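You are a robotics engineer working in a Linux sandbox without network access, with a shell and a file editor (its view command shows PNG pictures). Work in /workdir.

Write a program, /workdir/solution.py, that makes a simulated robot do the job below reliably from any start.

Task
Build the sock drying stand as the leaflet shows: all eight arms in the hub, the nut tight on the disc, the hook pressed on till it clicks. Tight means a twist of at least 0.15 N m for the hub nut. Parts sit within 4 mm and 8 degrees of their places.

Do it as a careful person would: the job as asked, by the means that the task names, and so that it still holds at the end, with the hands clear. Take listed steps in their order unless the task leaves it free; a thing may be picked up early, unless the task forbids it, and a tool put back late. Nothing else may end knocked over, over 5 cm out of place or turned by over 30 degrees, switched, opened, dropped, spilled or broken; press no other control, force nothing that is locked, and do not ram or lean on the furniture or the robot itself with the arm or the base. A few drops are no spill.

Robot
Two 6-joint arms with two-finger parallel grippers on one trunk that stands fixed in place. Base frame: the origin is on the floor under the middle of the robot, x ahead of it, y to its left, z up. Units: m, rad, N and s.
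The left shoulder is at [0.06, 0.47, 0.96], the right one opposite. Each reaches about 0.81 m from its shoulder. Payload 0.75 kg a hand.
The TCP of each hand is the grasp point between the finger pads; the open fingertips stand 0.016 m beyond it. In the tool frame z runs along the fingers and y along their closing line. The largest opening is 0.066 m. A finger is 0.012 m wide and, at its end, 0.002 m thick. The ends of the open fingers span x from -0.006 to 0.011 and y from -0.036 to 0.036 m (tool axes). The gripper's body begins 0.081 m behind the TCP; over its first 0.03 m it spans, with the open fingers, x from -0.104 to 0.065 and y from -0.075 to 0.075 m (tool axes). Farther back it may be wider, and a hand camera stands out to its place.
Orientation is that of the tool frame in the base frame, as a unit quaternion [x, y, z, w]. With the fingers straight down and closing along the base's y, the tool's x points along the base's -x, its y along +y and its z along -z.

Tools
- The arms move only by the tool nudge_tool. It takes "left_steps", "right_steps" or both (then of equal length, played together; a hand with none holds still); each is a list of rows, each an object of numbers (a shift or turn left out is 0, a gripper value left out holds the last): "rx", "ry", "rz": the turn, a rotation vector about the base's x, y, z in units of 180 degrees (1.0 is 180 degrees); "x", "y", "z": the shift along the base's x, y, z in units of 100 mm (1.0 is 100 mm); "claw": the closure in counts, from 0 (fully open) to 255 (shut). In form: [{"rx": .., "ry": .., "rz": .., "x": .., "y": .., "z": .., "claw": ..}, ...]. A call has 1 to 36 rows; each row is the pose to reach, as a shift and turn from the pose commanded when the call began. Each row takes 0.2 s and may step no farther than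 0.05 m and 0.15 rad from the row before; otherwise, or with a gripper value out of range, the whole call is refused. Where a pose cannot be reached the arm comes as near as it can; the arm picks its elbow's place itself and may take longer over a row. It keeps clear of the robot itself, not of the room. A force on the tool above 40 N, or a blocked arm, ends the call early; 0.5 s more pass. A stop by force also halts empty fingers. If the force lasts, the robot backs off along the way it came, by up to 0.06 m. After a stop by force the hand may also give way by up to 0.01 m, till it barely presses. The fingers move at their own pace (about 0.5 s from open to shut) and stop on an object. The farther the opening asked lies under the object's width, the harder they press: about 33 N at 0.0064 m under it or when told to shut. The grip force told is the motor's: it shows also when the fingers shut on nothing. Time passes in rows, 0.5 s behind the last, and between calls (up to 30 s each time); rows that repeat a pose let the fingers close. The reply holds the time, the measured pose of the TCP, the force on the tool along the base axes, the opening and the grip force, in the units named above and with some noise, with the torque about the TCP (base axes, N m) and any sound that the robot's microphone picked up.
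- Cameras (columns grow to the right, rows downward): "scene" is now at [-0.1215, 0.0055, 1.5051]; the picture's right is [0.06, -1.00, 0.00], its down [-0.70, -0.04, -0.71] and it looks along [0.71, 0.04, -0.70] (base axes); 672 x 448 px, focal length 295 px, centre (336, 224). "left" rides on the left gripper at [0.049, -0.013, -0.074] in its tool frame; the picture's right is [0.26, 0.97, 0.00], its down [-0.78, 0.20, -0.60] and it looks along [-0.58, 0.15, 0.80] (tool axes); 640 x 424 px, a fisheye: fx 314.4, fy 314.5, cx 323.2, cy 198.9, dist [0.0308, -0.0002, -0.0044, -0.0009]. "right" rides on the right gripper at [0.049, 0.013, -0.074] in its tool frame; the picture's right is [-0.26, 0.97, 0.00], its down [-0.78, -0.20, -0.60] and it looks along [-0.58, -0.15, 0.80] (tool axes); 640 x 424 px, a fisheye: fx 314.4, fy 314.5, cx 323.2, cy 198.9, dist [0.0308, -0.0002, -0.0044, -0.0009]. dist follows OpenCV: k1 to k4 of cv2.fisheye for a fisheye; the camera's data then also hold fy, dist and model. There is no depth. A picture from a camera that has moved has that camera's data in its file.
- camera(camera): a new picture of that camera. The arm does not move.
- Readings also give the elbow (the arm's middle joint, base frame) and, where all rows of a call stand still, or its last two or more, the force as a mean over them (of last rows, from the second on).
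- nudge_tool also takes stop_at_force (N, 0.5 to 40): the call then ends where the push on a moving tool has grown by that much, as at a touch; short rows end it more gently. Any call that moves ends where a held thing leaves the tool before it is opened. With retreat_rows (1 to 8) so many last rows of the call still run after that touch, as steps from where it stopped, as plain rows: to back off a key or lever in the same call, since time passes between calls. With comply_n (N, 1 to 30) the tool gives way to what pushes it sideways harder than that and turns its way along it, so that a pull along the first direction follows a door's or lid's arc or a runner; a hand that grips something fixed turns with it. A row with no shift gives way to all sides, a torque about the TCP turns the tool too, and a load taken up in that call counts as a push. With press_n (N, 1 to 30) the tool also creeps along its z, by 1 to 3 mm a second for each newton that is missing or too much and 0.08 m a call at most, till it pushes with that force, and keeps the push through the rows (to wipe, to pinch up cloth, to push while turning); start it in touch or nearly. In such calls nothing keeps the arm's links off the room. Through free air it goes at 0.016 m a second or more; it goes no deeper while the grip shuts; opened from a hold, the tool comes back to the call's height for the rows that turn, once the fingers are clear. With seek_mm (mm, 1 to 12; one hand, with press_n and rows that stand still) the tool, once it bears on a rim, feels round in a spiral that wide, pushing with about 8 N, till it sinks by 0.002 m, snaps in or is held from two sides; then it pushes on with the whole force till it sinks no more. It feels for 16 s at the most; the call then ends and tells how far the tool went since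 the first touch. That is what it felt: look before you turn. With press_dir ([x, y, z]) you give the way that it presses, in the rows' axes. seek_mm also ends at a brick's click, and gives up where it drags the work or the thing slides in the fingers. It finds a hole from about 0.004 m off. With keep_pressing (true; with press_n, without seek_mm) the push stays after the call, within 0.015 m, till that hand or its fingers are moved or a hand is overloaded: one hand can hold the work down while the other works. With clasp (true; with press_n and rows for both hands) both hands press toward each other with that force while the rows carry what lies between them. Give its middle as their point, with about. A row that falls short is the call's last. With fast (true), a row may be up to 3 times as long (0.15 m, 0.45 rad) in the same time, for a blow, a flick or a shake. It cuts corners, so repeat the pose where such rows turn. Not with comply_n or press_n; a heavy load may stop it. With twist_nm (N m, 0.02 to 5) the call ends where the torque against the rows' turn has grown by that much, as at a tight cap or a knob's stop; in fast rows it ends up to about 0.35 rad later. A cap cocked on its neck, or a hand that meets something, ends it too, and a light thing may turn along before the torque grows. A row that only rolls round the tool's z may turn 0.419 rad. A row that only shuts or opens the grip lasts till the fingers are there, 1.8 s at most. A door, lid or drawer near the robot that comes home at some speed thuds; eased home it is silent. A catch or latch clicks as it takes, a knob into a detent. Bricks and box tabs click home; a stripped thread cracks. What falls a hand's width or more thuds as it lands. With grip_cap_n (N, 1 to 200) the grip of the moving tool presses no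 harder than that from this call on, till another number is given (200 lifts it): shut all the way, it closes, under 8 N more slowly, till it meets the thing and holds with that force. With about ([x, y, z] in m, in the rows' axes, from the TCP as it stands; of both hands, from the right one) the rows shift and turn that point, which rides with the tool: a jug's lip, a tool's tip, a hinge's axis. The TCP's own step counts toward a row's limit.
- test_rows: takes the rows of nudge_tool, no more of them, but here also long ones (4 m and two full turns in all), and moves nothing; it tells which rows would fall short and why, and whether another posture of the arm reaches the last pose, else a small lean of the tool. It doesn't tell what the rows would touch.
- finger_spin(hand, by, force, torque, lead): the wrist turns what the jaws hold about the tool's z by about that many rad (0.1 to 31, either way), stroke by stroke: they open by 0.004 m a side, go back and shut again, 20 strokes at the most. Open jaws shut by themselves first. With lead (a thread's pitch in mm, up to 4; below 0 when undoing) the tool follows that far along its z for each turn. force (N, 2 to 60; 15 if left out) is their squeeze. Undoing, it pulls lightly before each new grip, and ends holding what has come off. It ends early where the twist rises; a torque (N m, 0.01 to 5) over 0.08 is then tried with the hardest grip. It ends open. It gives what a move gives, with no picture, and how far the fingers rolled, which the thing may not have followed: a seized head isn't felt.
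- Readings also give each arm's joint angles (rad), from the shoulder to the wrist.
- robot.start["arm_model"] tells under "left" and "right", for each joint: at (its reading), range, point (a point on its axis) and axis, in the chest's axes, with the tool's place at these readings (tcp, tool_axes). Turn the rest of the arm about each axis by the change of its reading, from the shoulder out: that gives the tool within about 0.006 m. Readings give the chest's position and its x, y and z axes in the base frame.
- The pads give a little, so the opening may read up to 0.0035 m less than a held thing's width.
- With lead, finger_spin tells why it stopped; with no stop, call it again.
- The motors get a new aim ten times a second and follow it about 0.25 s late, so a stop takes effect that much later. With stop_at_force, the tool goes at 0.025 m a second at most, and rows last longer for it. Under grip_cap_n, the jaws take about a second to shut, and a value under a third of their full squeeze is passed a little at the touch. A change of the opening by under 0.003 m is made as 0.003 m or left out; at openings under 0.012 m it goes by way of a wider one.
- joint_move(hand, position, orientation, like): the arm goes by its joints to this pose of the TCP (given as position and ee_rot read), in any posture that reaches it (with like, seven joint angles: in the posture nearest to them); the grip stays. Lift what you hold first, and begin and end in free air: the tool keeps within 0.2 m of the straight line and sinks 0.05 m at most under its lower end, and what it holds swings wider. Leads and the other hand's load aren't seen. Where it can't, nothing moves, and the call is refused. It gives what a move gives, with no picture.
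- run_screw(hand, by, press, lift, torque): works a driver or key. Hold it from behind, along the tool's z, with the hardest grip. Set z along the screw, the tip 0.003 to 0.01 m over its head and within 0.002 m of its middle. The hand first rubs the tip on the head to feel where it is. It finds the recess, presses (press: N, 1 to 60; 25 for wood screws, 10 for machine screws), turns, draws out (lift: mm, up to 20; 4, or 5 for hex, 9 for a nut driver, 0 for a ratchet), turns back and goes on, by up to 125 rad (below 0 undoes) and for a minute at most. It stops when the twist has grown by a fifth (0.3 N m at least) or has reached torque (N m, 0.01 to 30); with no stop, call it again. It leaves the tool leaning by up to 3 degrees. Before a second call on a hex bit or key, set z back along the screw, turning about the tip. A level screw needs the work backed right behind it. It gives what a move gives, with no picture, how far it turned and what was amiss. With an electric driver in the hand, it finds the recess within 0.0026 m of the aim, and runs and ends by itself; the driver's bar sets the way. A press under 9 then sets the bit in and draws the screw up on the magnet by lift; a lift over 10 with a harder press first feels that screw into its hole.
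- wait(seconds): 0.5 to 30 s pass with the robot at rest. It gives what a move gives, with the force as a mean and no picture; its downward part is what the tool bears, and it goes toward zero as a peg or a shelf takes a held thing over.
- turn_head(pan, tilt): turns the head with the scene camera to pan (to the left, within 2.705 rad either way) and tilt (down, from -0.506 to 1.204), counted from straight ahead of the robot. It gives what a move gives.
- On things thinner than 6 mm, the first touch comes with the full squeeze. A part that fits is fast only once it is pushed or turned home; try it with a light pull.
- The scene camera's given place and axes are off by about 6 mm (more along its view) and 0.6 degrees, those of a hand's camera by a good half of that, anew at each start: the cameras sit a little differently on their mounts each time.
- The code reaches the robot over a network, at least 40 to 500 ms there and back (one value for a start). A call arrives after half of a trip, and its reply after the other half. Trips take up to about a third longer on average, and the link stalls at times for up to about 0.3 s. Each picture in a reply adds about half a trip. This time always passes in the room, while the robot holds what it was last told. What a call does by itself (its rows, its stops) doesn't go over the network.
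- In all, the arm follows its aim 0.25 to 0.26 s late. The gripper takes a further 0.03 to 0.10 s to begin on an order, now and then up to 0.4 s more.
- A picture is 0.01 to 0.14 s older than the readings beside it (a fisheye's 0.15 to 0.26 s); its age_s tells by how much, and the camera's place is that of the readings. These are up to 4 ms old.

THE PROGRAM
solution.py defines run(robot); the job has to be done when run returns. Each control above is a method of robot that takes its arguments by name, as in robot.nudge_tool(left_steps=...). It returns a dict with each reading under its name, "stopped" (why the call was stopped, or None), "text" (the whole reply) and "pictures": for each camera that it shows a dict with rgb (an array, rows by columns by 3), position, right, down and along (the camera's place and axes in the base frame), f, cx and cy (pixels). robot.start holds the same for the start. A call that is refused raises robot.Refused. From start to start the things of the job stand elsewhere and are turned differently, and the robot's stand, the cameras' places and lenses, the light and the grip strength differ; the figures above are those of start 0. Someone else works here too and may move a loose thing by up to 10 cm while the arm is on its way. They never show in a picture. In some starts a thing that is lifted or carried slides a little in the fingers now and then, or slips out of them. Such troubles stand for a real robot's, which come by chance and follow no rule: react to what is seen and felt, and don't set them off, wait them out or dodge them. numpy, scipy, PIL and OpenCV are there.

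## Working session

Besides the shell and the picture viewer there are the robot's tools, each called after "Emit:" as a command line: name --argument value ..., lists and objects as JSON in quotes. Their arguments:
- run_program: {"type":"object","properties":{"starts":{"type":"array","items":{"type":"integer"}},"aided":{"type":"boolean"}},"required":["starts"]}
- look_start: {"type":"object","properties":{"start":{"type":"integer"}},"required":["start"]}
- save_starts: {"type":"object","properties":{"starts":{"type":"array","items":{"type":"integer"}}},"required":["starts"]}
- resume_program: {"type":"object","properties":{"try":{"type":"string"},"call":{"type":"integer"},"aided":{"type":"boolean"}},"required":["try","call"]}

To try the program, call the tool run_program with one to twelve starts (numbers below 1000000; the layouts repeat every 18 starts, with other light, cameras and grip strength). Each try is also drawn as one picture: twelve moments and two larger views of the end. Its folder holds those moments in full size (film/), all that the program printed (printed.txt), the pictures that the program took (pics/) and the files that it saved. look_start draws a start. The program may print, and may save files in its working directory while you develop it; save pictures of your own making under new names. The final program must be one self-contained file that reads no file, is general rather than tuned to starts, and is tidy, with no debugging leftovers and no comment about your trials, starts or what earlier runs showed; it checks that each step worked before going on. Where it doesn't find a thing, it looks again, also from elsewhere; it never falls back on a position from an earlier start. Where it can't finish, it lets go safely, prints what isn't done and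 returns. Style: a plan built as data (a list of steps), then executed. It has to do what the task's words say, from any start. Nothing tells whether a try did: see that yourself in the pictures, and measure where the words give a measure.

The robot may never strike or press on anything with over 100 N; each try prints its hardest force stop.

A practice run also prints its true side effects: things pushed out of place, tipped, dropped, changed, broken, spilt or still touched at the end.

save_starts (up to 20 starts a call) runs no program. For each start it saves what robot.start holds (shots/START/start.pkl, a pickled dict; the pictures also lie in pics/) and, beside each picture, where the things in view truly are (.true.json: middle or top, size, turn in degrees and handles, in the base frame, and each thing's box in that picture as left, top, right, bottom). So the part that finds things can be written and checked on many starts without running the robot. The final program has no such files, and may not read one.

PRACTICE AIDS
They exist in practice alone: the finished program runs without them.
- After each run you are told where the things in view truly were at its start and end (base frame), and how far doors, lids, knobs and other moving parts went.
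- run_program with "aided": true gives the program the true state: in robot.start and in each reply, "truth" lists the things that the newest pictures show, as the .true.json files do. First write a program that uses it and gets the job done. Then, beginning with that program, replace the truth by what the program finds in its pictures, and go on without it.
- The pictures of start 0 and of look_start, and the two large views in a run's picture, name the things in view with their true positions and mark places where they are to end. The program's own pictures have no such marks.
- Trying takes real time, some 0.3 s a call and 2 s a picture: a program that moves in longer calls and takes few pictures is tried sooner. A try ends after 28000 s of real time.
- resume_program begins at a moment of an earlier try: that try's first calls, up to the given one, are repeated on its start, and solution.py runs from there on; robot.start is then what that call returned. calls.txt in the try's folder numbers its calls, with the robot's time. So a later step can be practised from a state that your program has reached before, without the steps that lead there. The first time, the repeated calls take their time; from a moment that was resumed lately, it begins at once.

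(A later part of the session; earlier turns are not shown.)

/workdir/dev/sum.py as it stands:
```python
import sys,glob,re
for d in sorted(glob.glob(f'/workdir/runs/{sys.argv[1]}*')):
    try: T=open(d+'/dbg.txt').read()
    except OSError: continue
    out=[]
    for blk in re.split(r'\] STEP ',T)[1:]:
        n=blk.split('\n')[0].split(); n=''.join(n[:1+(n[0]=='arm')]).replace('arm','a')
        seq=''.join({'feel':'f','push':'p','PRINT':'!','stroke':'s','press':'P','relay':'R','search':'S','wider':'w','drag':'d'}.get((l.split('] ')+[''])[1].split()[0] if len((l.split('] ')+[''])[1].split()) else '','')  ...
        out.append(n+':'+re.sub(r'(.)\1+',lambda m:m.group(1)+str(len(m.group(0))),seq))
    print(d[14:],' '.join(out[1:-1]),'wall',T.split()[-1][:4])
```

Emit:
run_program --starts '[1,2,11,14,4,5,7,8]' --aided true

```text
start 1: the program ran to its end; ended at 1216 s after 688 calls; force stops 0; side effects: none; picture: runs/029_start1/film.png
truly, at the start (base frame, m): sock stand foot middle [0.583, 0.127, 0.775], turned -110.0 degrees; square pole middle [0.671, -0.217, 0.827], turned -88.0 degrees; sock stand hub middle [0.659, -0.149, 0.801], turned -77.0 degrees; peg arm middle [0.412, 0.355, 0.788], turned -81.0 degrees; peg arm middle [0.448, 0.361, 0.788], turned -81.0 degrees; peg arm middle [0.483, 0.366, 0.788], turned -81.0 degrees; peg arm middle [0.519, 0.372, 0.788], turned -81.0 degrees; peg arm middle [0.554, 0.377, 0.788], turned -81.0 degrees; peg arm middle [0.59, 0.383, 0.788], turned -81.0 degrees; peg arm middle [0.625, 0.388, 0.788], turned -81.0 degrees; peg arm middle [0.661, 0.394, 0.788], turned -81.0 degrees; locking disc middle [0.414, -0.146, 0.749], turned -138.0 degrees; hub nut middle [0.561, -0.116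, 0.767], turned -168.0 degrees; sock stand hook middle [0.488, -0.256, 0.757], turned 30.0 degrees; hub board middle [0.579, -0.175, 0.758], turned -88.0 degrees
truly, at the end (base frame, m): sock stand foot middle [0.45, 0.104, 0.775], turned -123.0 degrees; square pole middle [0.45, 0.104, 0.835], turned -33.0 degrees; sock stand hub middle [0.45, 0.104, 0.921], turned -32.0 degrees; peg arm middle [0.382, 0.149, 0.916], turned 146.0 degrees; peg arm middle [0.495, 0.171, 0.917], turned 56.0 degrees; peg arm middle [0.518, 0.059, 0.917], turned -34.0 degrees; peg arm middle [0.404, 0.036, 0.916], turned -124.0 degrees; peg arm middle [0.37, 0.087, 0.916], turned -169.0 degrees; peg arm middle [0.435, 0.184, 0.917], turned 100.0 degrees; peg arm middle [0.53, 0.12, 0.916], turned 11.0 degrees; peg arm middle [0.465, 0.024, 0.916], turned -80.0 degrees; locking disc middle [0.45, 0.104, 0.953], turned -78.0 degrees; hub nut middle [0.45, 0.104, 0.973], turned 168.0 degrees; sock stand hook middle [0.449, 0.104, 1.008], turned 174.0 degrees
The arm has slipped out of the fingers.
The stand is built.

start 2: the program ran to its end; ended at 1128 s after 699 calls; force stops 0; side effects: none; picture: runs/029_start2/film.png
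truly, at the start (base frame, m): sock stand foot middle [0.437, -0.096, 0.78], turned 158.0 degrees; square pole middle [0.483, -0.408, 0.833], turned -96.0 degrees; sock stand hub middle [0.562, -0.318, 0.798], turned -78.0 degrees; peg arm middle [0.33, 0.186, 0.794], turned -70.0 degrees; peg arm middle [0.364, 0.198, 0.794], turned -70.0 degrees; peg arm middle [0.398, 0.21, 0.794], turned -70.0 degrees; peg arm middle [0.432, 0.222, 0.794], turned -70.0 degrees; peg arm middle [0.466, 0.234, 0.794], turned -70.0 degrees; peg arm middle [0.5, 0.246, 0.794], turned -70.0 degrees; peg arm middle [0.534, 0.259, 0.794], turned -70.0 degrees; peg arm middle [0.568, 0.271, 0.794], turned -70.0 degrees; locking disc middle [0.558, -0.417, 0.755], turned -85.0 degrees; hub nut middle [0.398, -0.346, 0.772], turned 164.0 degrees; sock stand hook middle [0.244, -0.402, 0.756], turned 21.0 degrees; arm board middle [0.45, 0.224, 0.781], turned -70.0 degrees; hub board middle [0.398, -0.354, 0.764], turned -96.0 degrees
truly, at the end (base frame, m): sock stand foot middle [0.302, 0.0, 0.78], turned -179.0 degrees; square pole middle [0.302, 0.0, 0.841], turned -179.0 degrees; sock stand hub middle [0.303, 0.0, 0.926], turned 91.0 degrees; peg arm middle [0.304, 0.081, 0.921], turned 88.0 degrees; peg arm middle [0.384, 0.0, 0.921], turned 0.0 degrees; peg arm middle [0.303, -0.082, 0.922], turned -90.0 degrees; peg arm middle [0.221, 0.0, 0.922], turned 180.0 degrees; peg arm middle [0.36, -0.058, 0.922], turned -45.0 degrees; peg arm middle [0.245, 0.057, 0.922], turned 135.0 degrees; peg arm middle [0.36, 0.057, 0.922], turned 44.0 degrees; peg arm middle [0.246, -0.058, 0.922], turned -135.0 degrees; locking disc middle [0.302, -0.001, 0.958], turned 124.0 degrees; hub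 nut middle [0.303, 0.0, 0.978], turned -79.0 degrees; sock stand hook middle [0.302, -0.001, 1.013], turned -153.0 degrees; hub board middle [0.396, -0.354, 0.764], turned -97.0 degrees
The arm has slipped out of the fingers.
The stand is built.

start 11: the program ran to its end; ended at 141 s after 70 calls; force stops 0; side effects: none; picture: runs/029_start11/film.png
truly, at the start (base frame, m): sock stand foot middle [0.486, 0.056, 0.769], turned 100.0 degrees; square pole middle [0.511, -0.359, 0.822], turned -88.0 degrees; sock stand hub middle [0.3, -0.486, 0.768], turned 165.0 degrees; peg arm middle [0.323, 0.284, 0.783], turned -81.0 degrees; peg arm middle [0.359, 0.29, 0.783], turned -81.0 degrees; peg arm middle [0.394, 0.295, 0.783], turned -81.0 degrees; peg arm middle [0.43, 0.301, 0.783], turned -81.0 degrees; peg arm middle [0.465, 0.307, 0.783], turned -81.0 degrees; peg arm middle [0.501, 0.313, 0.783], turned -81.0 degrees; peg arm middle [0.536, 0.319, 0.783], turned -81.0 degrees; peg arm middle [0.572, 0.325, 0.783], turned -81.0 degrees; locking disc middle [0.413, -0.279, 0.752], turned 35.0 degrees; hub nut middle [0.595, -0.289, 0.753], turned -44.0 degrees; sock stand hook middle [0.294, -0.29, 0.753], turned 3.0 degrees; arm board middle [0.448, 0.3, 0.77], turned -81.0 degrees; hub board middle [0.419, -0.317, 0.753], turned -88.0 degrees
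truly, at the end (base frame, m): sock stand foot middle [0.443, 0.021, 0.769], turned 100.0 degrees; square pole middle [0.511, -0.359, 0.822], turned -88.0 degrees; sock stand hub middle [0.3, -0.486, 0.768], turned 165.0 degrees; peg arm middle [0.323, 0.284, 0.783], turned -81.0 degrees; peg arm middle [0.359, 0.29, 0.783], turned -81.0 degrees; peg arm middle [0.394, 0.295, 0.783], turned -81.0 degrees; peg arm middle [0.43, 0.301, 0.783], turned -81.0 degrees; peg arm middle [0.465, 0.307, 0.783], turned -81.0 degrees; peg arm middle [0.501, 0.313, 0.783], turned -81.0 degrees; peg arm middle [0.536, 0.319, 0.783], turned -81.0 degrees; peg arm middle [0.572, 0.325, 0.783], turned -81.0 degrees; locking disc middle [0.413, -0.279, 0.752], turned 35.0 degrees; hub nut middle [0.595, -0.289, 0.753], turned -44.0 degrees; sock stand hook middle [0.294, -0.29, 0.753], turned 3.0 degrees; arm board middle [0.448, 0.3, 0.77], turned -81.0 degrees; sock stand leaflet middle [0.763, -0.048, 0.871], turned -96.0 degrees
 working_spot
    here = foot.pose[:3, 3]
           ~~~~~~~~~^^^^^^^
TypeError: 'NoneType' object is not subscriptable

start 14: the program ran to its end; ended at 571 s after 287 calls; force stops 0; side effects: none; picture: runs/029_start14/film.png
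truly, at the start (base frame, m): sock stand foot middle [0.494, 0.004, 0.781], turned 47.0 degrees; square pole middle [0.544, -0.379, 0.833], turned -97.0 degrees; sock stand hub middle [0.305, -0.255, 0.799], turned -11.0 degrees; peg arm middle [0.393, 0.269, 0.794], turned -98.0 degrees; peg arm middle [0.429, 0.264, 0.794], turned -98.0 degrees; peg arm middle [0.465, 0.259, 0.794], turned -98.0 degrees; peg arm middle [0.5, 0.253, 0.794], turned -98.0 degrees; peg arm middle [0.536, 0.248, 0.794], turned -98.0 degrees; peg arm middle [0.572, 0.243, 0.794], turned -98.0 degrees; peg arm middle [0.607, 0.238, 0.794], turned -98.0 degrees; peg arm middle [0.643, 0.232, 0.794], turned -98.0 degrees; locking disc middle [0.49, -0.263, 0.763], turned 36.0 degrees; hub nut middle [0.614, -0.335, 0.765], turned 73.0 degrees; sock stand hook middle [0.56, -0.271, 0.765], turned -3.0 degrees; hub board middle [0.46, -0.324, 0.764], turned -97.0 degrees
truly, at the end (base frame, m): sock stand foot middle [0.379, 0.05, 0.781], turned 53.0 degrees; square pole middle [0.379, 0.05, 0.841], turned -127.0 degrees; sock stand hub middle [0.395, -0.126, 0.799], turned 23.0 degrees; peg arm middle [0.393, 0.269, 0.794], turned -98.0 degrees; peg arm middle [0.429, 0.264, 0.794], turned -98.0 degrees; peg arm middle [0.465, 0.259, 0.794], turned -98.0 degrees; peg arm middle [0.5, 0.253, 0.794], turned -98.0 degrees; peg arm middle [0.536, 0.248, 0.794], turned -98.0 degrees; peg arm middle [0.572, 0.243, 0.794], turned -98.0 degrees; peg arm middle [0.607, 0.238, 0.794], turned -98.0 degrees; peg arm middle [0.643, 0.232, 0.794], turned -98.0 degrees; locking disc middle [0.489, -0.263, 0.763], turned 36.0 degrees; hub nut middle [0.614, -0.335, 0.765], turned 73.0 degrees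; sock stand hook middle [0.558, -0.27, 0.765], turned -4.0 degrees
Not done: hub onto the pole; arm 1 into the hub; arm 2 into

start 4: the program ran to its end; ended at 772 s after 422 calls; force stops 0; side effects: none; picture: runs/029_start4/film.png
truly, at the start (base frame, m): sock stand foot middle [0.482, 0.059, 0.767], turned 99.0 degrees; square pole middle [0.539, -0.311, 0.82], turned -91.0 degrees; sock stand hub middle [0.276, -0.286, 0.785], turned -176.0 degrees; peg arm middle [0.402, 0.432, 0.781], turned -108.0 degrees; peg arm middle [0.437, 0.42, 0.781], turned -108.0 degrees; peg arm middle [0.471, 0.409, 0.781], turned -108.0 degrees; peg arm middle [0.505, 0.398, 0.781], turned -108.0 degrees; peg arm middle [0.539, 0.387, 0.781], turned -108.0 degrees; peg arm middle [0.574, 0.376, 0.781], turned -108.0 degrees; peg arm middle [0.608, 0.365, 0.781], turned -108.0 degrees; peg arm middle [0.642, 0.354, 0.781], turned -108.0 degrees; locking disc middle [0.469, -0.198, 0.75], turned 119.0 degrees; hub nut middle [0.447, -0.323, 0.759], turned -35.0 degrees; sock stand hook middle [0.4, -0.221, 0.751], turned -65.0 degrees; arm board middle [0.521, 0.389, 0.768], turned -108.0 degrees; hub board middle [0.45, -0.264, 0.751], turned -91.0 degrees
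truly, at the end (base frame, m): sock stand foot middle [0.37, 0.061, 0.767], turned 99.0 degrees; square pole middle [0.37, 0.061, 0.828], turned -81.0 degrees; sock stand hub middle [0.329, -0.072, 0.785], turned -125.0 degrees; peg arm middle [0.402, 0.432, 0.781], turned -108.0 degrees; peg arm middle [0.437, 0.42, 0.781], turned -108.0 degrees; peg arm middle [0.471, 0.409, 0.781], turned -108.0 degrees; peg arm middle [0.505, 0.398, 0.781], turned -108.0 degrees; peg arm middle [0.539, 0.387, 0.781], turned -108.0 degrees; peg arm middle [0.574, 0.376, 0.781], turned -108.0 degrees; peg arm middle [0.608, 0.365, 0.781], turned -108.0 degrees; peg arm middle [0.642, 0.354, 0.781], turned -108.0 degrees; locking disc middle [0.469, -0.198, 0.75], turned 119.0 degrees; hub nut middle [0.446, -0.323, 0.759], turned -36.0 degrees; sock stand hook middle [0.399, -0.22, 0.751], turned -65.0 degrees
Not done: hub onto the pole; arm 1 into the hub; arm 2 into

start 5: the program ran to its end; ended at 1089 s after 671 calls; force stops 0; side effects: none; picture: runs/029_start5/film.png
truly, at the start (base frame, m): sock stand foot middle [0.409, 0.17, 0.781], turned 23.0 degrees; square pole middle [0.453, -0.13, 0.834], turned -70.0 degrees; sock stand hub middle [0.538, -0.067, 0.799], turned 47.0 degrees; peg arm middle [0.233, 0.452, 0.795], turned -82.0 degrees; peg arm middle [0.269, 0.457, 0.795], turned -82.0 degrees; peg arm middle [0.304, 0.462, 0.795], turned -82.0 degrees; peg arm middle [0.34, 0.468, 0.795], turned -82.0 degrees; peg arm middle [0.375, 0.473, 0.795], turned -82.0 degrees; peg arm middle [0.411, 0.478, 0.795], turned -82.0 degrees; peg arm middle [0.447, 0.483, 0.795], turned -82.0 degrees; peg arm middle [0.482, 0.489, 0.795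], turned -82.0 degrees; locking disc middle [0.359, -0.121, 0.764], turned -139.0 degrees; hub nut middle [0.25, -0.243, 0.766], turned 100.0 degrees; sock stand hook middle [0.286, -0.167, 0.765], turned 71.0 degrees; arm board middle [0.358, 0.466, 0.782], turned -82.0 degrees; hub board middle [0.353, -0.118, 0.765], turned -70.0 degrees
truly, at the end (base frame, m): sock stand foot middle [0.409, 0.17, 0.781], turned 23.0 degrees; square pole middle [0.409, 0.17, 0.842], turned 23.0 degrees; sock stand hub middle [0.409, 0.17, 0.927], turned 113.0 degrees; peg arm middle [0.334, 0.2, 0.923], turned 158.0 degrees; peg arm middle [0.441, 0.245, 0.922], turned 67.0 degrees; peg arm middle [0.379, 0.245, 0.922], turned 112.0 degrees; peg arm middle [0.484, 0.201, 0.923], turned 22.0 degrees; peg arm middle [0.334, 0.138, 0.923], turned -158.0 degrees; peg arm middle [0.44, 0.094, 0.923], turned -68.0 degrees; peg arm middle [0.378, 0.095, 0.923], turned -113.0 degrees; peg arm middle [0.485, 0.139, 0.923], turned -23.0 degrees; locking disc middle [0.41, 0.17, 0.959], turned -36.0 degrees; hub nut middle [0.409, 0.17, 0.979], turned 99.0 degrees; sock stand hook middle [0.409, 0.17, 1.014], turned 132.0 degrees; arm board middle [0.354, 0.465, 0.782], turned -81.0 degrees
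The stand is built.

start 7: the program ran to its end; ended at 1106 s after 651 calls; force stops 0; side effects: none; picture: runs/029_start7/film.png
truly, at the start (base frame, m): sock stand foot middle [0.359, 0.138, 0.772], turned -25.0 degrees; square pole middle [0.54, -0.213, 0.824], turned -85.0 degrees; sock stand hub middle [0.546, -0.106, 0.798], turned -34.0 degrees; peg arm middle [0.236, 0.462, 0.785], turned -108.0 degrees; peg arm middle [0.27, 0.45, 0.785], turned -108.0 degrees; peg arm middle [0.304, 0.439, 0.785], turned -108.0 degrees; peg arm middle [0.338, 0.428, 0.785], turned -108.0 degrees; peg arm middle [0.372, 0.416, 0.785], turned -108.0 degrees; peg arm middle [0.406, 0.405, 0.785], turned -108.0 degrees; peg arm middle [0.441, 0.394, 0.785], turned -108.0 degrees; peg arm middle [0.475, 0.382, 0.785], turned -108.0 degrees; locking disc middle [0.432, -0.243, 0.754], turned -21.0 degrees; hub nut middle [0.248, -0.184, 0.756], turned -63.0 degrees; sock stand hook middle [0.34, -0.23, 0.756], turned -135.0 degrees; arm board middle [0.354, 0.418, 0.772], turned -108.0 degrees; hub board middle [0.446, -0.176, 0.755], turned -85.0 degrees
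truly, at the end (base frame, m): sock stand foot middle [0.331, 0.102, 0.772], turned -35.0 degrees; square pole middle [0.331, 0.102, 0.832], turned -125.0 degrees; sock stand hub middle [0.331, 0.102, 0.918], turned 55.0 degrees; peg arm middle [0.25, 0.089, 0.913], turned -171.0 degrees; peg arm middle [0.411, 0.113, 0.913], turned 8.0 degrees; peg arm middle [0.319, 0.182, 0.913], turned 98.0 degrees; peg arm middle [0.344, 0.021, 0.913], turned -81.0 degrees; peg arm middle [0.396, 0.053, 0.913], turned -37.0 degrees; peg arm middle [0.38, 0.166, 0.913], turned 53.0 degrees; peg arm middle [0.282, 0.036, 0.913], turned -126.0 degrees; peg arm middle [0.265, 0.149, 0.913], turned 144.0 degrees; locking disc middle [0.33, 0.102, 0.95], turned -91.0 degrees; hub nut middle [0.331, 0.102, 0.969], turned -177.0 degrees; sock stand hook middle [0.33, 0.101, 1.005], turned -159.0 degrees; arm board middle [0.35, 0.417, 0.772], turned -107.0 degrees
The stand is built.

start 8: the program ran to its end; ended at 1053 s after 676 calls; force stops 0; side effects: none; picture: runs/029_start8/film.png
truly, at the start (base frame, m): sock stand foot middle [0.477, -0.001, 0.768], turned 12.0 degrees; square pole middle [0.594, -0.331, 0.82], turned -91.0 degrees; sock stand hub middle [0.606, -0.226, 0.794], turned -43.0 degrees; peg arm middle [0.376, 0.337, 0.781], turned -89.0 degrees; peg arm middle [0.412, 0.337, 0.781], turned -89.0 degrees; peg arm middle [0.448, 0.338, 0.781], turned -89.0 degrees; peg arm middle [0.484, 0.338, 0.781], turned -89.0 degrees; peg arm middle [0.52, 0.339, 0.781], turned -89.0 degrees; peg arm middle [0.556, 0.339, 0.781], turned -89.0 degrees; peg arm middle [0.592, 0.34, 0.781], turned -89.0 degrees; peg arm middle [0.628,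 0.34, 0.781], turned -89.0 degrees; locking disc middle [0.358, -0.246, 0.747], turned 30.0 degrees; hub nut middle [0.536, -0.297, 0.76], turned 83.0 degrees; sock stand hook middle [0.48, -0.265, 0.752], turned -47.0 degrees; arm board middle [0.502, 0.334, 0.768], turned -89.0 degrees; hub board middle [0.505, -0.285, 0.751], turned -91.0 degrees
truly, at the end (base frame, m): sock stand foot middle [0.376, 0.05, 0.768], turned 23.0 degrees; square pole middle [0.376, 0.05, 0.828], turned -157.0 degrees; sock stand hub middle [0.376, 0.05, 0.914], turned 23.0 degrees; peg arm middle [0.344, 0.125, 0.909], turned 113.0 degrees; peg arm middle [0.301, 0.018, 0.909], turned -157.0 degrees; peg arm middle [0.451, 0.081, 0.909], turned 22.0 degrees; peg arm middle [0.405, -0.026, 0.909], turned -69.0 degrees; peg arm middle [0.343, -0.025, 0.909], turned -114.0 degrees; peg arm middle [0.407, 0.125, 0.909], turned 68.0 degrees; peg arm middle [0.301, 0.081, 0.909], turned 158.0 degrees; peg arm middle [0.451, 0.019, 0.909], turned -22.0 degrees; locking disc middle [0.375, 0.05, 0.946], turned 10.0 degrees; hub nut middle [0.376, 0.05, 0.965], turned 24.0 degrees; sock stand hook middle [0.375, 0.05, 1.001], turned 179.0 degrees
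The stand is built.
```

```bash
cd /workdir; python3 dev/sum.py 029
```

```text
029_start1 place:d4 pole:f4p3 hub:f4p3 a1:wf2p6 a2:f3p2 a3:wf2p2 a4:!2f6p2 a5:f2pw a6:f3p2w a7:fp2 a8:f2p2 disc:Rf5p2 nut:Rf5s13 hook:f2pwP5 wall 1706
029_start11  wall 333.
029_start14 place:d4 pole:f6p6 hub:!w!w!w2!Swf16!f16! wall 868.
029_start2 place:d5 pole:w2f2p2 hub:f5p5 a1:f4p2 a2:wfp a3:f4p2 a4:f2p2 a5:f5p2 a6:!2Swf8p2 a7:f4p2 a8:wf3p disc:f3p2 nut:wf2ps13 hook:wf5p2P5 wall 1607
029_start4 place:d3 pole:wf2p7 hub:wf20!wf17!f22!f18!f19!f17! wall 1131
029_start5 place: pole:f8p4 hub:f4p4 a1:f3p a2:f5p a3:f3p2 a4:f4p a5:f4p2w a6:f4p a7:f2p2 a8:f3p disc:f17!f4p3 nut:Rf3ps13 hook:f2pP5 wall 1571
029_start7 place:d2 pole:f4p8 hub:f2p3 a1:wf3p2 a2:wf2p a3:w2f3p2 a4:f4p a5:wf2p a6:f2p2 a7:wf3p2 a8:f6p2 disc:f5p5 nut:wfps13 hook:wf3pP7 wall 1561
029_start8 place:wd2 pole:wf2p3 hub:f3p3 a1:w2f2p2 a2:f3p a3:f3p a4:f3p a5:f3p2 a6:f7p2 a7:f2p a8:f19!f2p2 disc:f2p2 nut:f3w2s13 hook:f3p2P6 wall 1452
```

```bash
cd /workdir && wc -l src/* && cat build.sh d.sh
```

```text
   132 src/10_geometry.py
   153 src/15_shapes.py
    69 src/18_parts.py
    59 src/20_pictures.py
    90 src/30_calibration.py
   154 src/35_fitting.py
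   201 src/40_search.py
   274 src/50_robot.py
   156 src/55_bench.py
   194 src/60_moves.py
   264 src/65_handling.py
   330 src/70_building.py
    38 src/90_plan.py
  2114 total
#!/bin/sh
cd /workdir
if [ -n "$1" ]; then cat src/*.py dev/log.py "$@" > solution.py; else cat src/*.py | grep -v '^ *dbg(' > solution.py; fi
python3 -m py_compile solution.py
#!/bin/sh
# d.sh [run glob] [grep -v pattern]
f=$(ls -d /workdir/runs/${1:-*} | tail -1); echo $f; grep -Ev '^    |^  File.*(run|experiment|lambda.)$' $f/dbg.txt | grep -Ev "${2:-XXXX}" | cut -c1-190 | sed 's/  */ /g'
```

```bash
cd /workdir && cat src/70_building.py src/90_plan.py
```

```text
# ---------------------------------------------------------------- building the stand

@dataclasses.dataclass(eq=False)
class Joint:
    """How a part goes onto the stand.

    Its seats are the poses in the base at which it comes to rest, all equally good. Its tip meets the base depth
    above a seat. The other hand watches from one of the elevations (degrees)."""
    part: Kind
    base: Kind
    seats: list
    depth: float
    force: float
    elevations: tuple = (10, 20, 0, 30)
    tip: tuple = (0, 0, 0)


def turned(T, count):
    return [T @ turn("z", 2 * np.pi * k / count) for k in range(count)]


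POLE_IN_FOOT = Joint(POLE, FOOT, turned(shift(z=0.016), 4), 0.045, 22, (35, 25, 45, 15))
HUB_ON_POLE = Joint(HUB, POLE, turned(shift(z=0.112), 4), 0.038, 22, (0, -10, 10, -20, 20))
ARM_IN_HUB = [Joint(PEG_ARM, HUB, [turn("z", angle * DEG) @ shift(0.0194, 0, 0.0614)], 0.017, 12, (20, 30, 10, 40), (0, 0, -0.017))
              for angle in (0, 180, 90, 270, 45, 225, 135, 315)]
DISC_ON_HUB = Joint(DISC, HUB, turned(shift(z=0.076), 24), 0.021, 6)
NUT_ON_STUD = Joint(NUT, DISC, turned(shift(z=0.0166), 24), 0.004, 3)
HOOK_ON_PIN = Joint(HOOK, NUT, turned(shift(z=0.0206), 24), 0.0076, 4)
EASY_REACH = 0.525
HOVER = 0.018
PITCH = 1.25 * MM
TIGHT = 0.32


class Builder(Handler):
    """Puts the stand together."""

    def working_spot(self):
        """Where to slide the foot next: into easy reach of the arm at the rack, and as near as can be to the other."""
        bench, foot, rack = self.bench, self.bench.the(FOOT), self.bench.the(RACK)
        here = foot.pose[:3, 3]
        spots = np.vstack([here, self.free_spots(foot, 0.083, overhang=0.035)[0]])
        way = here + np.linspace(0, 1, 12)[:, None, None] * (spots - here)
        near = self.nearer_arm(rack.middle)
        own, other = (np.linalg.norm((spots - arm.shoulder[:3, 3])[:, :2], axis=1) for arm in (near, self.other(near)))
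        cost = (8 * np.maximum(own - EASY_REACH, 0) + np.maximum(other - EASY_REACH, 0)
                + 4 * np.maximum(0.08 - bench.inset(spots), 0) + 2 * np.maximum(0.3 - spots[:, 0], 0)
                + 0.15 * np.linalg.norm(spots - here, axis=1))
        for thing in bench.things:
            if thing is not foot and thing.pose is not None:
                gaps = footprint_gap(thing.kind.shape, thing.pose, way)
                wanted = 0.11 if thing.kind in (RACK, BOARD, PEG_ARM) else 0.21
                cost += 2 * np.maximum(wanted - gaps[-1], 0) + 10 * (gaps.min(0) < min(0.083, gaps[0, 0] - MM))
        return spots[cost.argmin()] if cost.min() < cost[0] - 0.09 else None

    def place_foot(self):
        """Slides the foot, which is too heavy to lift, to where the arms can work on it."""
        foot = self.bench.the(FOOT)
        for _ in range(5):
            spot = self.working_spot()
            dbg('foot from', fmt(foot.pose[:3, 3] * 1e3), 'to', spot, [np.linalg.norm((foot.middle - a.shoulder[:3, 3])[:2]).round(3) for a in self.arms])
            if spot is None:
                foot.holder = FOOT
                return
            way = spot - foot.pose[:3, 3]
            outward = spot - self.nearer_arm(self.bench.the(RACK).middle).shoulder[:3, 3]
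            twist = wrapped(heading(outward) + np.pi / 8 - heading(foot.pose[:3, 0]), np.pi / 4)
            choices = [dataclasses.replace(grip, cost=2 - 2 * (unit(way) @ (foot.pose @ grip.pose)[:3, 1]) ** 2)
                       for grip in GRIPS[FOOT]]
            sites = [self.site(foot, [T], 0, choices) for T in (foot.pose, nudged(foot.pose, np.r_[way, twist * UP]))]
            carry = best_carry(*sites)
            if not carry:
                raise Failure("no grip suits the foot")
            arm, grip = self.arms[carry[1]], choices[carry[2]]
            self.grasp(arm, foot, grip)
            way = spot - foot.pose[:3, 3]
            self.drag(arm, way * min(1, 0.13 / (1 + grip.cost) / np.linalg.norm(way)), twist)
            self.let_go(arm)
            foot.pose = shift(*foot.pose[:2, 3], self.bench.height) @ turn("z", heading(foot.pose[:3, 0]))
            if not self.inspect(foot, [9 * MM, 9 * MM, MM, 0.004, 0.004, 0.15], arm):
                foot.lose()
                self.seek(foot)

    @staticmethod
    def drag(arm, way, twist):
        """Draws the held thing along the table, with as much pull as it takes."""
        start, whole, pull = arm.tool(), np.r_[way[:2], 0, twist * UP], 12.0
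        for _ in range(25):
            here = arm.tool()[:3, 3]
            left = (start[:3, 3] + whole[:3] - here) * [1, 1, 0]
            if np.linalg.norm(left) < 0.01 or left @ way < 0 or pull > 30:
                return
            stride = min(0.035, 0.8 * np.linalg.norm(left))
            T = nudged(start, whole * np.clip(1 - (np.linalg.norm(left) - stride) / np.linalg.norm(way), 0, 1))
            T[:2, 3] = (here + stride * unit(left))[:2]
            arm.glide(T, 0.09, pull * unit(left))
            lag = stride - (arm.tool()[:3, 3] - here) @ unit(left)
            dbg('   drag', '%.1f' % pull, fmt(left * 1e3), 'lag %.1f' % (lag * 1e3), fmt(between(T, arm.tool()) * 1e3), arm.reading('ft_force'), arm.opening())
            pull += np.clip(300 * lag, -4, 4) + 1.4 * (lag > 0.8 * stride)

    def see_joint(self, arm, joint, watched, doubt=1.0):
        """Finds the held part and the part that is to take it, from the carrying hand's view and the other hand's."""
        views = [self.rig.look(arm.side), *watched]
        for view in views:
            view.stray = 2 * MM if view in watched else 0.2 * MM
        for view, stray in zip(views, self.see_hold(arm, views).strays):
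            view.pose, view.stray = pose(-stray) @ view.pose, 0.3 * MM
        base = self.bench.the(joint.base)
        mouth = pose(apply(base.pose @ joint.seats[0], np.add(joint.tip, joint.depth * UP)))
        if not self.bench.refit(base, views, doubt * np.array([1.8 * MM, 1.8 * MM, 1.4 * MM, 0.008, 0.008, 0.05]), mouth):
            self.seek(base)
            raise Failure(f"the {base.kind.name} is not where it was")

    def see_socket(self, arm):
        """Shows the other hand the hub from below: its top does not tell how the square socket is turned."""
        helper, pole = self.other(arm), self.bench.the(POLE)
        spot = pole.middle + 0.21 * UP + 0.12 * unit((arm.shoulder[:3, 3] - pole.middle) * [1, 1, 0])
        poses = turned(pose(spot), 24)
        self.park(helper)
        self.travel(arm, poses[self.best_place(arm, poses, 0)] @ inverse(arm.hold))
        if self.watch(helper, spot, (-35, -28, -20)):
            view, T = self.rig.look(helper.side), arm.tool() @ arm.hold
            T = fit(HUB.shape, T, [2 * MM] * 3 + [0.03] * 3, [view]).pose
            merits = [fit(HUB_SOCKET, T @ turn("z", angle), [0.3 * MM] * 3 + [0.005] * 3, [view], (), T, 1).merit
                      for angle in (0, np.pi / 4)]
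            dbg('   socket', merits)
            arm.hold = arm.hold @ turn("z", np.argmax(merits) * np.pi / 4)

    def watch_seat(self, arm, joint, seat, across):
        """Has the other hand look at a seat, if it can across a direction. Returns its view in a list, if there is one."""
        T, helper = self.bench.the(joint.base).pose @ seat, self.other(arm)
        lowest = arm.bodies(arm.reach(T @ inverse(arm.hold)), jaw_gap(arm.opening()))
        found = self.watch(helper, apply(T, joint.tip) + joint.depth * UP, joint.elevations, keep_from=lowest, across=across)
        return [self.rig.look(helper.side)] if found else []

    def line_up(self, arm, joint):
        """Brings the held part just over a seat. Returns that seat, and the other hand if that watches.

        An arm hides little from the hand that carries it; the other parts are watched from two sides."""
        def hover(gap):
            return base.pose @ seat @ shift(z=joint.depth + gap) @ inverse(arm.hold)

        base = self.bench.the(joint.base)
        seat = joint.seats[self.best_place(arm, [base.pose @ seat for seat in joint.seats], joint.depth + HOVER)]
        self.park(self.other(arm))
        self.travel(arm, hover(HOVER))
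        watched = self.watch_seat(arm, joint, seat, (base.pose @ seat)[:3, 0] * (joint.part is PEG_ARM))
        self.see_joint(arm, joint, watched)
        arm.glide(hover(0.009), 0.05)
        arm.settle(hover(0.005), (1.5 * MM, 2 * MM, 0.02), apply(arm.hold, joint.tip), 3)
        watched = [self.rig.look(view.camera) for view in watched]
        if watched and joint.part is not PEG_ARM:
            watched += self.watch_seat(arm, joint, seat, 2 * unit((base.middle - watched[0].pose[:3, 3]) * [1, 1, 0]))
        self.see_joint(arm, joint, watched, 0.35 * max(len(watched), 1))
        arm.settle(hover(0.002), (0.5 * MM, 1.2 * MM, 0.015), apply(arm.hold, joint.tip), 4)
        return seat, self.other(arm) if watched else None

    @staticmethod
    def feel_in(arm, joint, home):
        """Lowers the part and, while it stands on the rim, slides it about under a light push. Tells whether it sank."""
        def place():
            return between(rim, arm.tool() @ tip)

        tip = pose(apply(arm.hold, joint.tip))
        rim = pose((home @ tip)[:3, 3] + joint.depth * UP, arm.tool()[:3, :3])
        aim, push, slides, top = np.zeros(6), 0.0, 0, -0.6 * MM
        while slides < 16:
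            height = place()[2]
            aim[2] = height - (MM if push else 3 * MM)
            arm.hop(*arm.aims([arm.reach(nudged(rim, aim) @ inverse(tip))], -push * UP))
            dbg('      feel', fmt(1e3 * aim[:2]), '|', fmt(1e3 * place()), arm.reading('ft_force'))
            if place()[2] < top - min(3 * MM, 0.5 * joint.depth):
                return True
            if place()[2] > height - 0.8 * MM:
                slides, push, top = slides + 1, 2.0, max(top, min(place()[2], 0.5 * MM))
                aim = np.sqrt(slides) * np.r_[MM * np.cos(2.4 * slides), MM * np.sin(2.4 * slides), 0, 0, 0,
                                              0.014 * (-1) ** slides * (len(joint.seats) < 8)]
            elif push:
                aim[:2] = place()[:2]
        return False

    @staticmethod
    def push_home(arm, joint, home):
        """Guides the part down, and pushes and rocks it where it sticks. Tells how far it stays over its seat."""
        def height():
            return arm.tool()[2, 3] - home[2, 3]

        push, stuck = 1.0, 0
        while height() > (2 * MM if stuck else 0.5 * MM) and stuck < 5:
            before = height()
            rock = min(stuck, 2) * MM * np.array([np.cos(2.4 * stuck), np.sin(2.4 * stuck)])
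            arm.press(shift(*rock, max(before - (0.004 if stuck else 0.015), -MM)) @ home, push, 0.04)
            dbg('      push', push, fmt(1e3 * between(home, arm.tool())), arm.reading('ft_force'))
            if before - height() < 1.5 * MM:
                push, stuck = push + joint.force / 4, stuck + 1
        return height()

    def part_for(self, joint):
        """The part for a joint. Of the arms: one near the stand that leaves a handy arm for each later pocket."""
        base = self.bench.the(joint.base)
        parts = [thing for thing in self.bench.things if thing.kind is joint.part and not thing.fitted]
        at_hand = [thing for thing in parts if thing.holder is None]
        if at_hand or len(parts) == 1:
            return (at_hand + parts)[0]
        liking = np.array([grip.cost for grip in GRIPS[joint.part]])[:, None]
        sources = [self.source(thing).costs + liking for thing in parts]
        ends = [self.site(parts[0], [base.pose @ later.seats[0]], joint.depth + HOVER).costs
                for later in ARM_IN_HUB[ARM_IN_HUB.index(joint):]]
        costs = np.array([[min(np.min(source + end), 9) for source in sources] for end in ends])
        costs[0] += [2 * np.linalg.norm(thing.middle - base.middle) for thing in parts]
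        return parts[linear_sum_assignment(costs)[1][0]]

    def insert(self, thing, joint):
        """Fetches the part, sets it into a seat and lets it go. Then it looks how the part sits."""
        base = self.bench.the(joint.base)
        arm = self.carrier(thing) or self.fetch(thing, [base.pose @ seat for seat in joint.seats], joint.depth + HOVER)
        if joint.part is HUB:
            self.see_socket(arm)
        seat, helper = self.line_up(arm, joint)
        home = base.pose @ seat @ inverse(arm.hold)
        if not self.feel_in(arm, joint, home):
            if joint.part is HUB:
                arm.hold = arm.hold @ turn("z", np.pi / 4)
            raise Failure(f"the {joint.part.name} does not find its way in")
        if self.push_home(arm, joint, home) > max(joint.depth / 2, 4 * MM):
            raise Failure(f"the {joint.part.name} sticks")
        self.let_go(arm)
        self.see_seat(thing, base, (arm, helper))

    def see_seat(self, thing, base, hands):
        """Finds a part that has been let go, and the one under it."""
        views = [self.rig.look(hand.side) for hand in hands if hand]
        self.bench.refit(base, views, [1.5 * MM] * 3 + [0.006, 0.006, 0.03])
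        snug, loose = [1.5 * MM] * 3 + [0.03] * 3, [2 * MM, 2 * MM, 8 * MM, 0.08, 0.08, 0.08]
        if not self.bench.refit(thing, views, snug, thing.pose, wider=loose):
            thing.lose()
            self.seek(thing)

    def sits(self, thing, joint):
        """Tells whether the part, as last seen, rests in a seat."""
        T = inverse(self.bench.the(joint.base).pose @ joint.seats[0]) @ thing.pose
        dbg('   sits', fmt(1e3 * between(np.eye(4), T))) if abs(T[2, 3]) < 0.05 else 0
        return (not self.carrier(thing) and np.linalg.norm(T[:2, 3]) < 5 * MM and T[2, 3] < 3 * MM
                and angle_between(T[:3, 2], UP) < 9 * DEG)

    def mount(self, joint, fasten=None):
        thing = self.part_for(joint)
        if thing.pose is None:
            self.seek(thing)
        if not self.sits(thing, joint):
            self.insert(thing, joint)
        if not self.sits(thing, joint):
            raise Failure(f"the {joint.part.name} does not sit right")
        if fasten:
            fasten(self, thing)
        if joint.part is PEG_ARM:
            thing.pose = self.bench.the(joint.base).pose @ joint.seats[0]
        thing.holder, self.rig.sounds = FOOT, ""

    def wrench_grip(self, nut):
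        """The arm and the grip, from as straight above as can be, that leave the wrist half a turn to go."""
        options = []
        for arm, lean in itertools.product(self.arms, range(0, 19, 2)):
            azimuth = heading(nut.middle - arm.shoulder[:3, 3])
            roll = wrapped(azimuth - heading(nut.pose[:3, 0]) - np.pi / 8, np.pi / 4) - np.pi / 2
            T = pose(apply(nut.pose, 0.01 * UP)) @ attitude(azimuth, lean * DEG, roll) @ shift(z=-0.01)
            cost = arm.strain(np.array([T, T @ shift(z=-STAND_OFF)])).max() + (lean / 6) ** 2
            options.append((cost, arm, inverse(nut.pose) @ T))
        _, arm, T = min(options, key=lambda option: option[0])
        return arm, Grip(T, 0.029, 0, T)

    def tighten(self, nut):
        """Runs the nut down by half turns of the wrist, till the twist has grown by TIGHT beyond the wrist's friction."""
        def roll(aim, sixteenths):
            arm.hop(aim + sixteenths * np.pi / 16 * np.eye(6)[5])
            return -arm.reading("wrist_torque") @ arm.tool()[:3, 2]

        def gap():
            return nut.pose[2, 3] - disc.pose[2, 3] - 0.0096

        disc, (arm, grip) = self.bench.the(DISC), self.wrench_grip(nut)
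        start = self.approach(arm, nut, grip)
        friction, twist = np.median([roll(arm.aim, 1) for _ in range(3)]), 0.0
        for _ in range(24):
            arm.hop(*arm.aims([arm.reach(start)]))
            arm.settle(start, (0.8 * MM, 1.2 * MM, 0.02), 0.01 * UP, 3)
            arm.grip(0)
            aim, rolled = arm.aim + arm.flex(arm.joints(), -2 * UP), 0
            while rolled < 16 and twist < TIGHT:
                rolled = min(rolled + (4 if twist < TIGHT / 3 else 1), 16)
                twist = roll(aim, rolled) - friction
                dbg('      roll', rolled, '%.2f' % twist, fmt(1e3 * between(start, arm.tool())[:3]), arm.opening(), arm.reading('ft_force'))
            dbg('   stroke', _, rolled, '%.2f %.2f' % (friction, twist), arm.opening())
            sunk = shift(z=-min(PITCH * rolled / 32, gap()))
            start, nut.pose = sunk @ start, sunk @ nut.pose @ turn("z", -rolled * np.pi / 16)
            if twist >= TIGHT:
                break
            arm.grip(0.04)
        self.let_go(arm, grip.width)
        self.watch(arm, nut.pose[:3, 3], (15, 25, 35, 45))
        self.see_seat(nut, disc, [arm])
        dbg('   gap %.1f' % (1e3 * gap()))
        if twist < TIGHT or abs(gap()) > 2 * MM:
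            raise Failure("the nut is not tight on the disc")

    def press_on(self, hook):
        """Takes the hook from above and bears down on it, harder and harder, till it clicks."""
        def clicked():
            return "snap" in self.rig.sounds or "click" in self.rig.sounds

        if clicked():
            return
        site = self.site(hook, [hook.pose], 0, [grip for grip in GRIPS[HOOK] if grip.pose[2, 2] < -0.6])
        carry = best_carry(site, site)
        if not carry:
            raise Failure("no grip suits the hook")
        arm = self.arms[carry[1]]
        self.grasp(arm, hook, site.choices[carry[2]])
        q = arm.joints()
        for push in range(6, 48, 3):
            arm.play(arm.aims([q], -push * UP))
            dbg('   press', push, fmt(1e3 * between(arm.tool(q), arm.tool())), arm.reading('ft_force'))
            if clicked() or arm.reading("ft_force")[2] > 36:
                break
        arm.play(arm.aims([q]))
        self.let_go(arm)
        if not clicked():
            raise Failure("the hook has not clicked")


# ---------------------------------------------------------------- the plan

PLAN = [
    ("find the parts", Builder.get_bearings),
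    ("place the foot", Builder.place_foot),
    ("pole into the foot", Builder.mount, POLE_IN_FOOT),
    ("hub onto the pole", Builder.mount, HUB_ON_POLE),
    *((f"arm {number} into the hub", Builder.mount, joint) for number, joint in enumerate(ARM_IN_HUB, 1)),
    ("disc onto the hub", Builder.mount, DISC_ON_HUB),
    ("nut tight on the disc", Builder.mount, NUT_ON_STUD, Builder.tighten),
    ("hook pressed on till it clicks", Builder.mount, HOOK_ON_PIN, Builder.press_on),
]
LAST_STEP = ("hands clear", Builder.clear_hands)
TRIES = 6


def carry_out(builder, name, action, *arguments):
    """Does a step, and does it anew where it fails. Tells whether it got done."""
    dbg('STEP', name)
    for failures in range(TRIES):
        try:
            if failures:
                builder.recover(empty_handed=failures % 3 == 0)
            action(builder, *arguments)
            dbg(mark(''.join(name.split()[:1 + name.startswith('arm')])) or '')
            return True
        except Failure as failure:
            print(f"Trouble with '{name}': {failure}.")
            dbg(mark(f'fail{len(LOG)}') or '')
    return False


def run(robot):
    builder = Builder(robot)
    undone = list(itertools.dropwhile(lambda step: carry_out(builder, *step), PLAN))
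    if not carry_out(builder, *LAST_STEP):
        undone.append(LAST_STEP)
    print("Not done: " + "; ".join(step[0] for step in undone) if undone else "The stand is built.")
```

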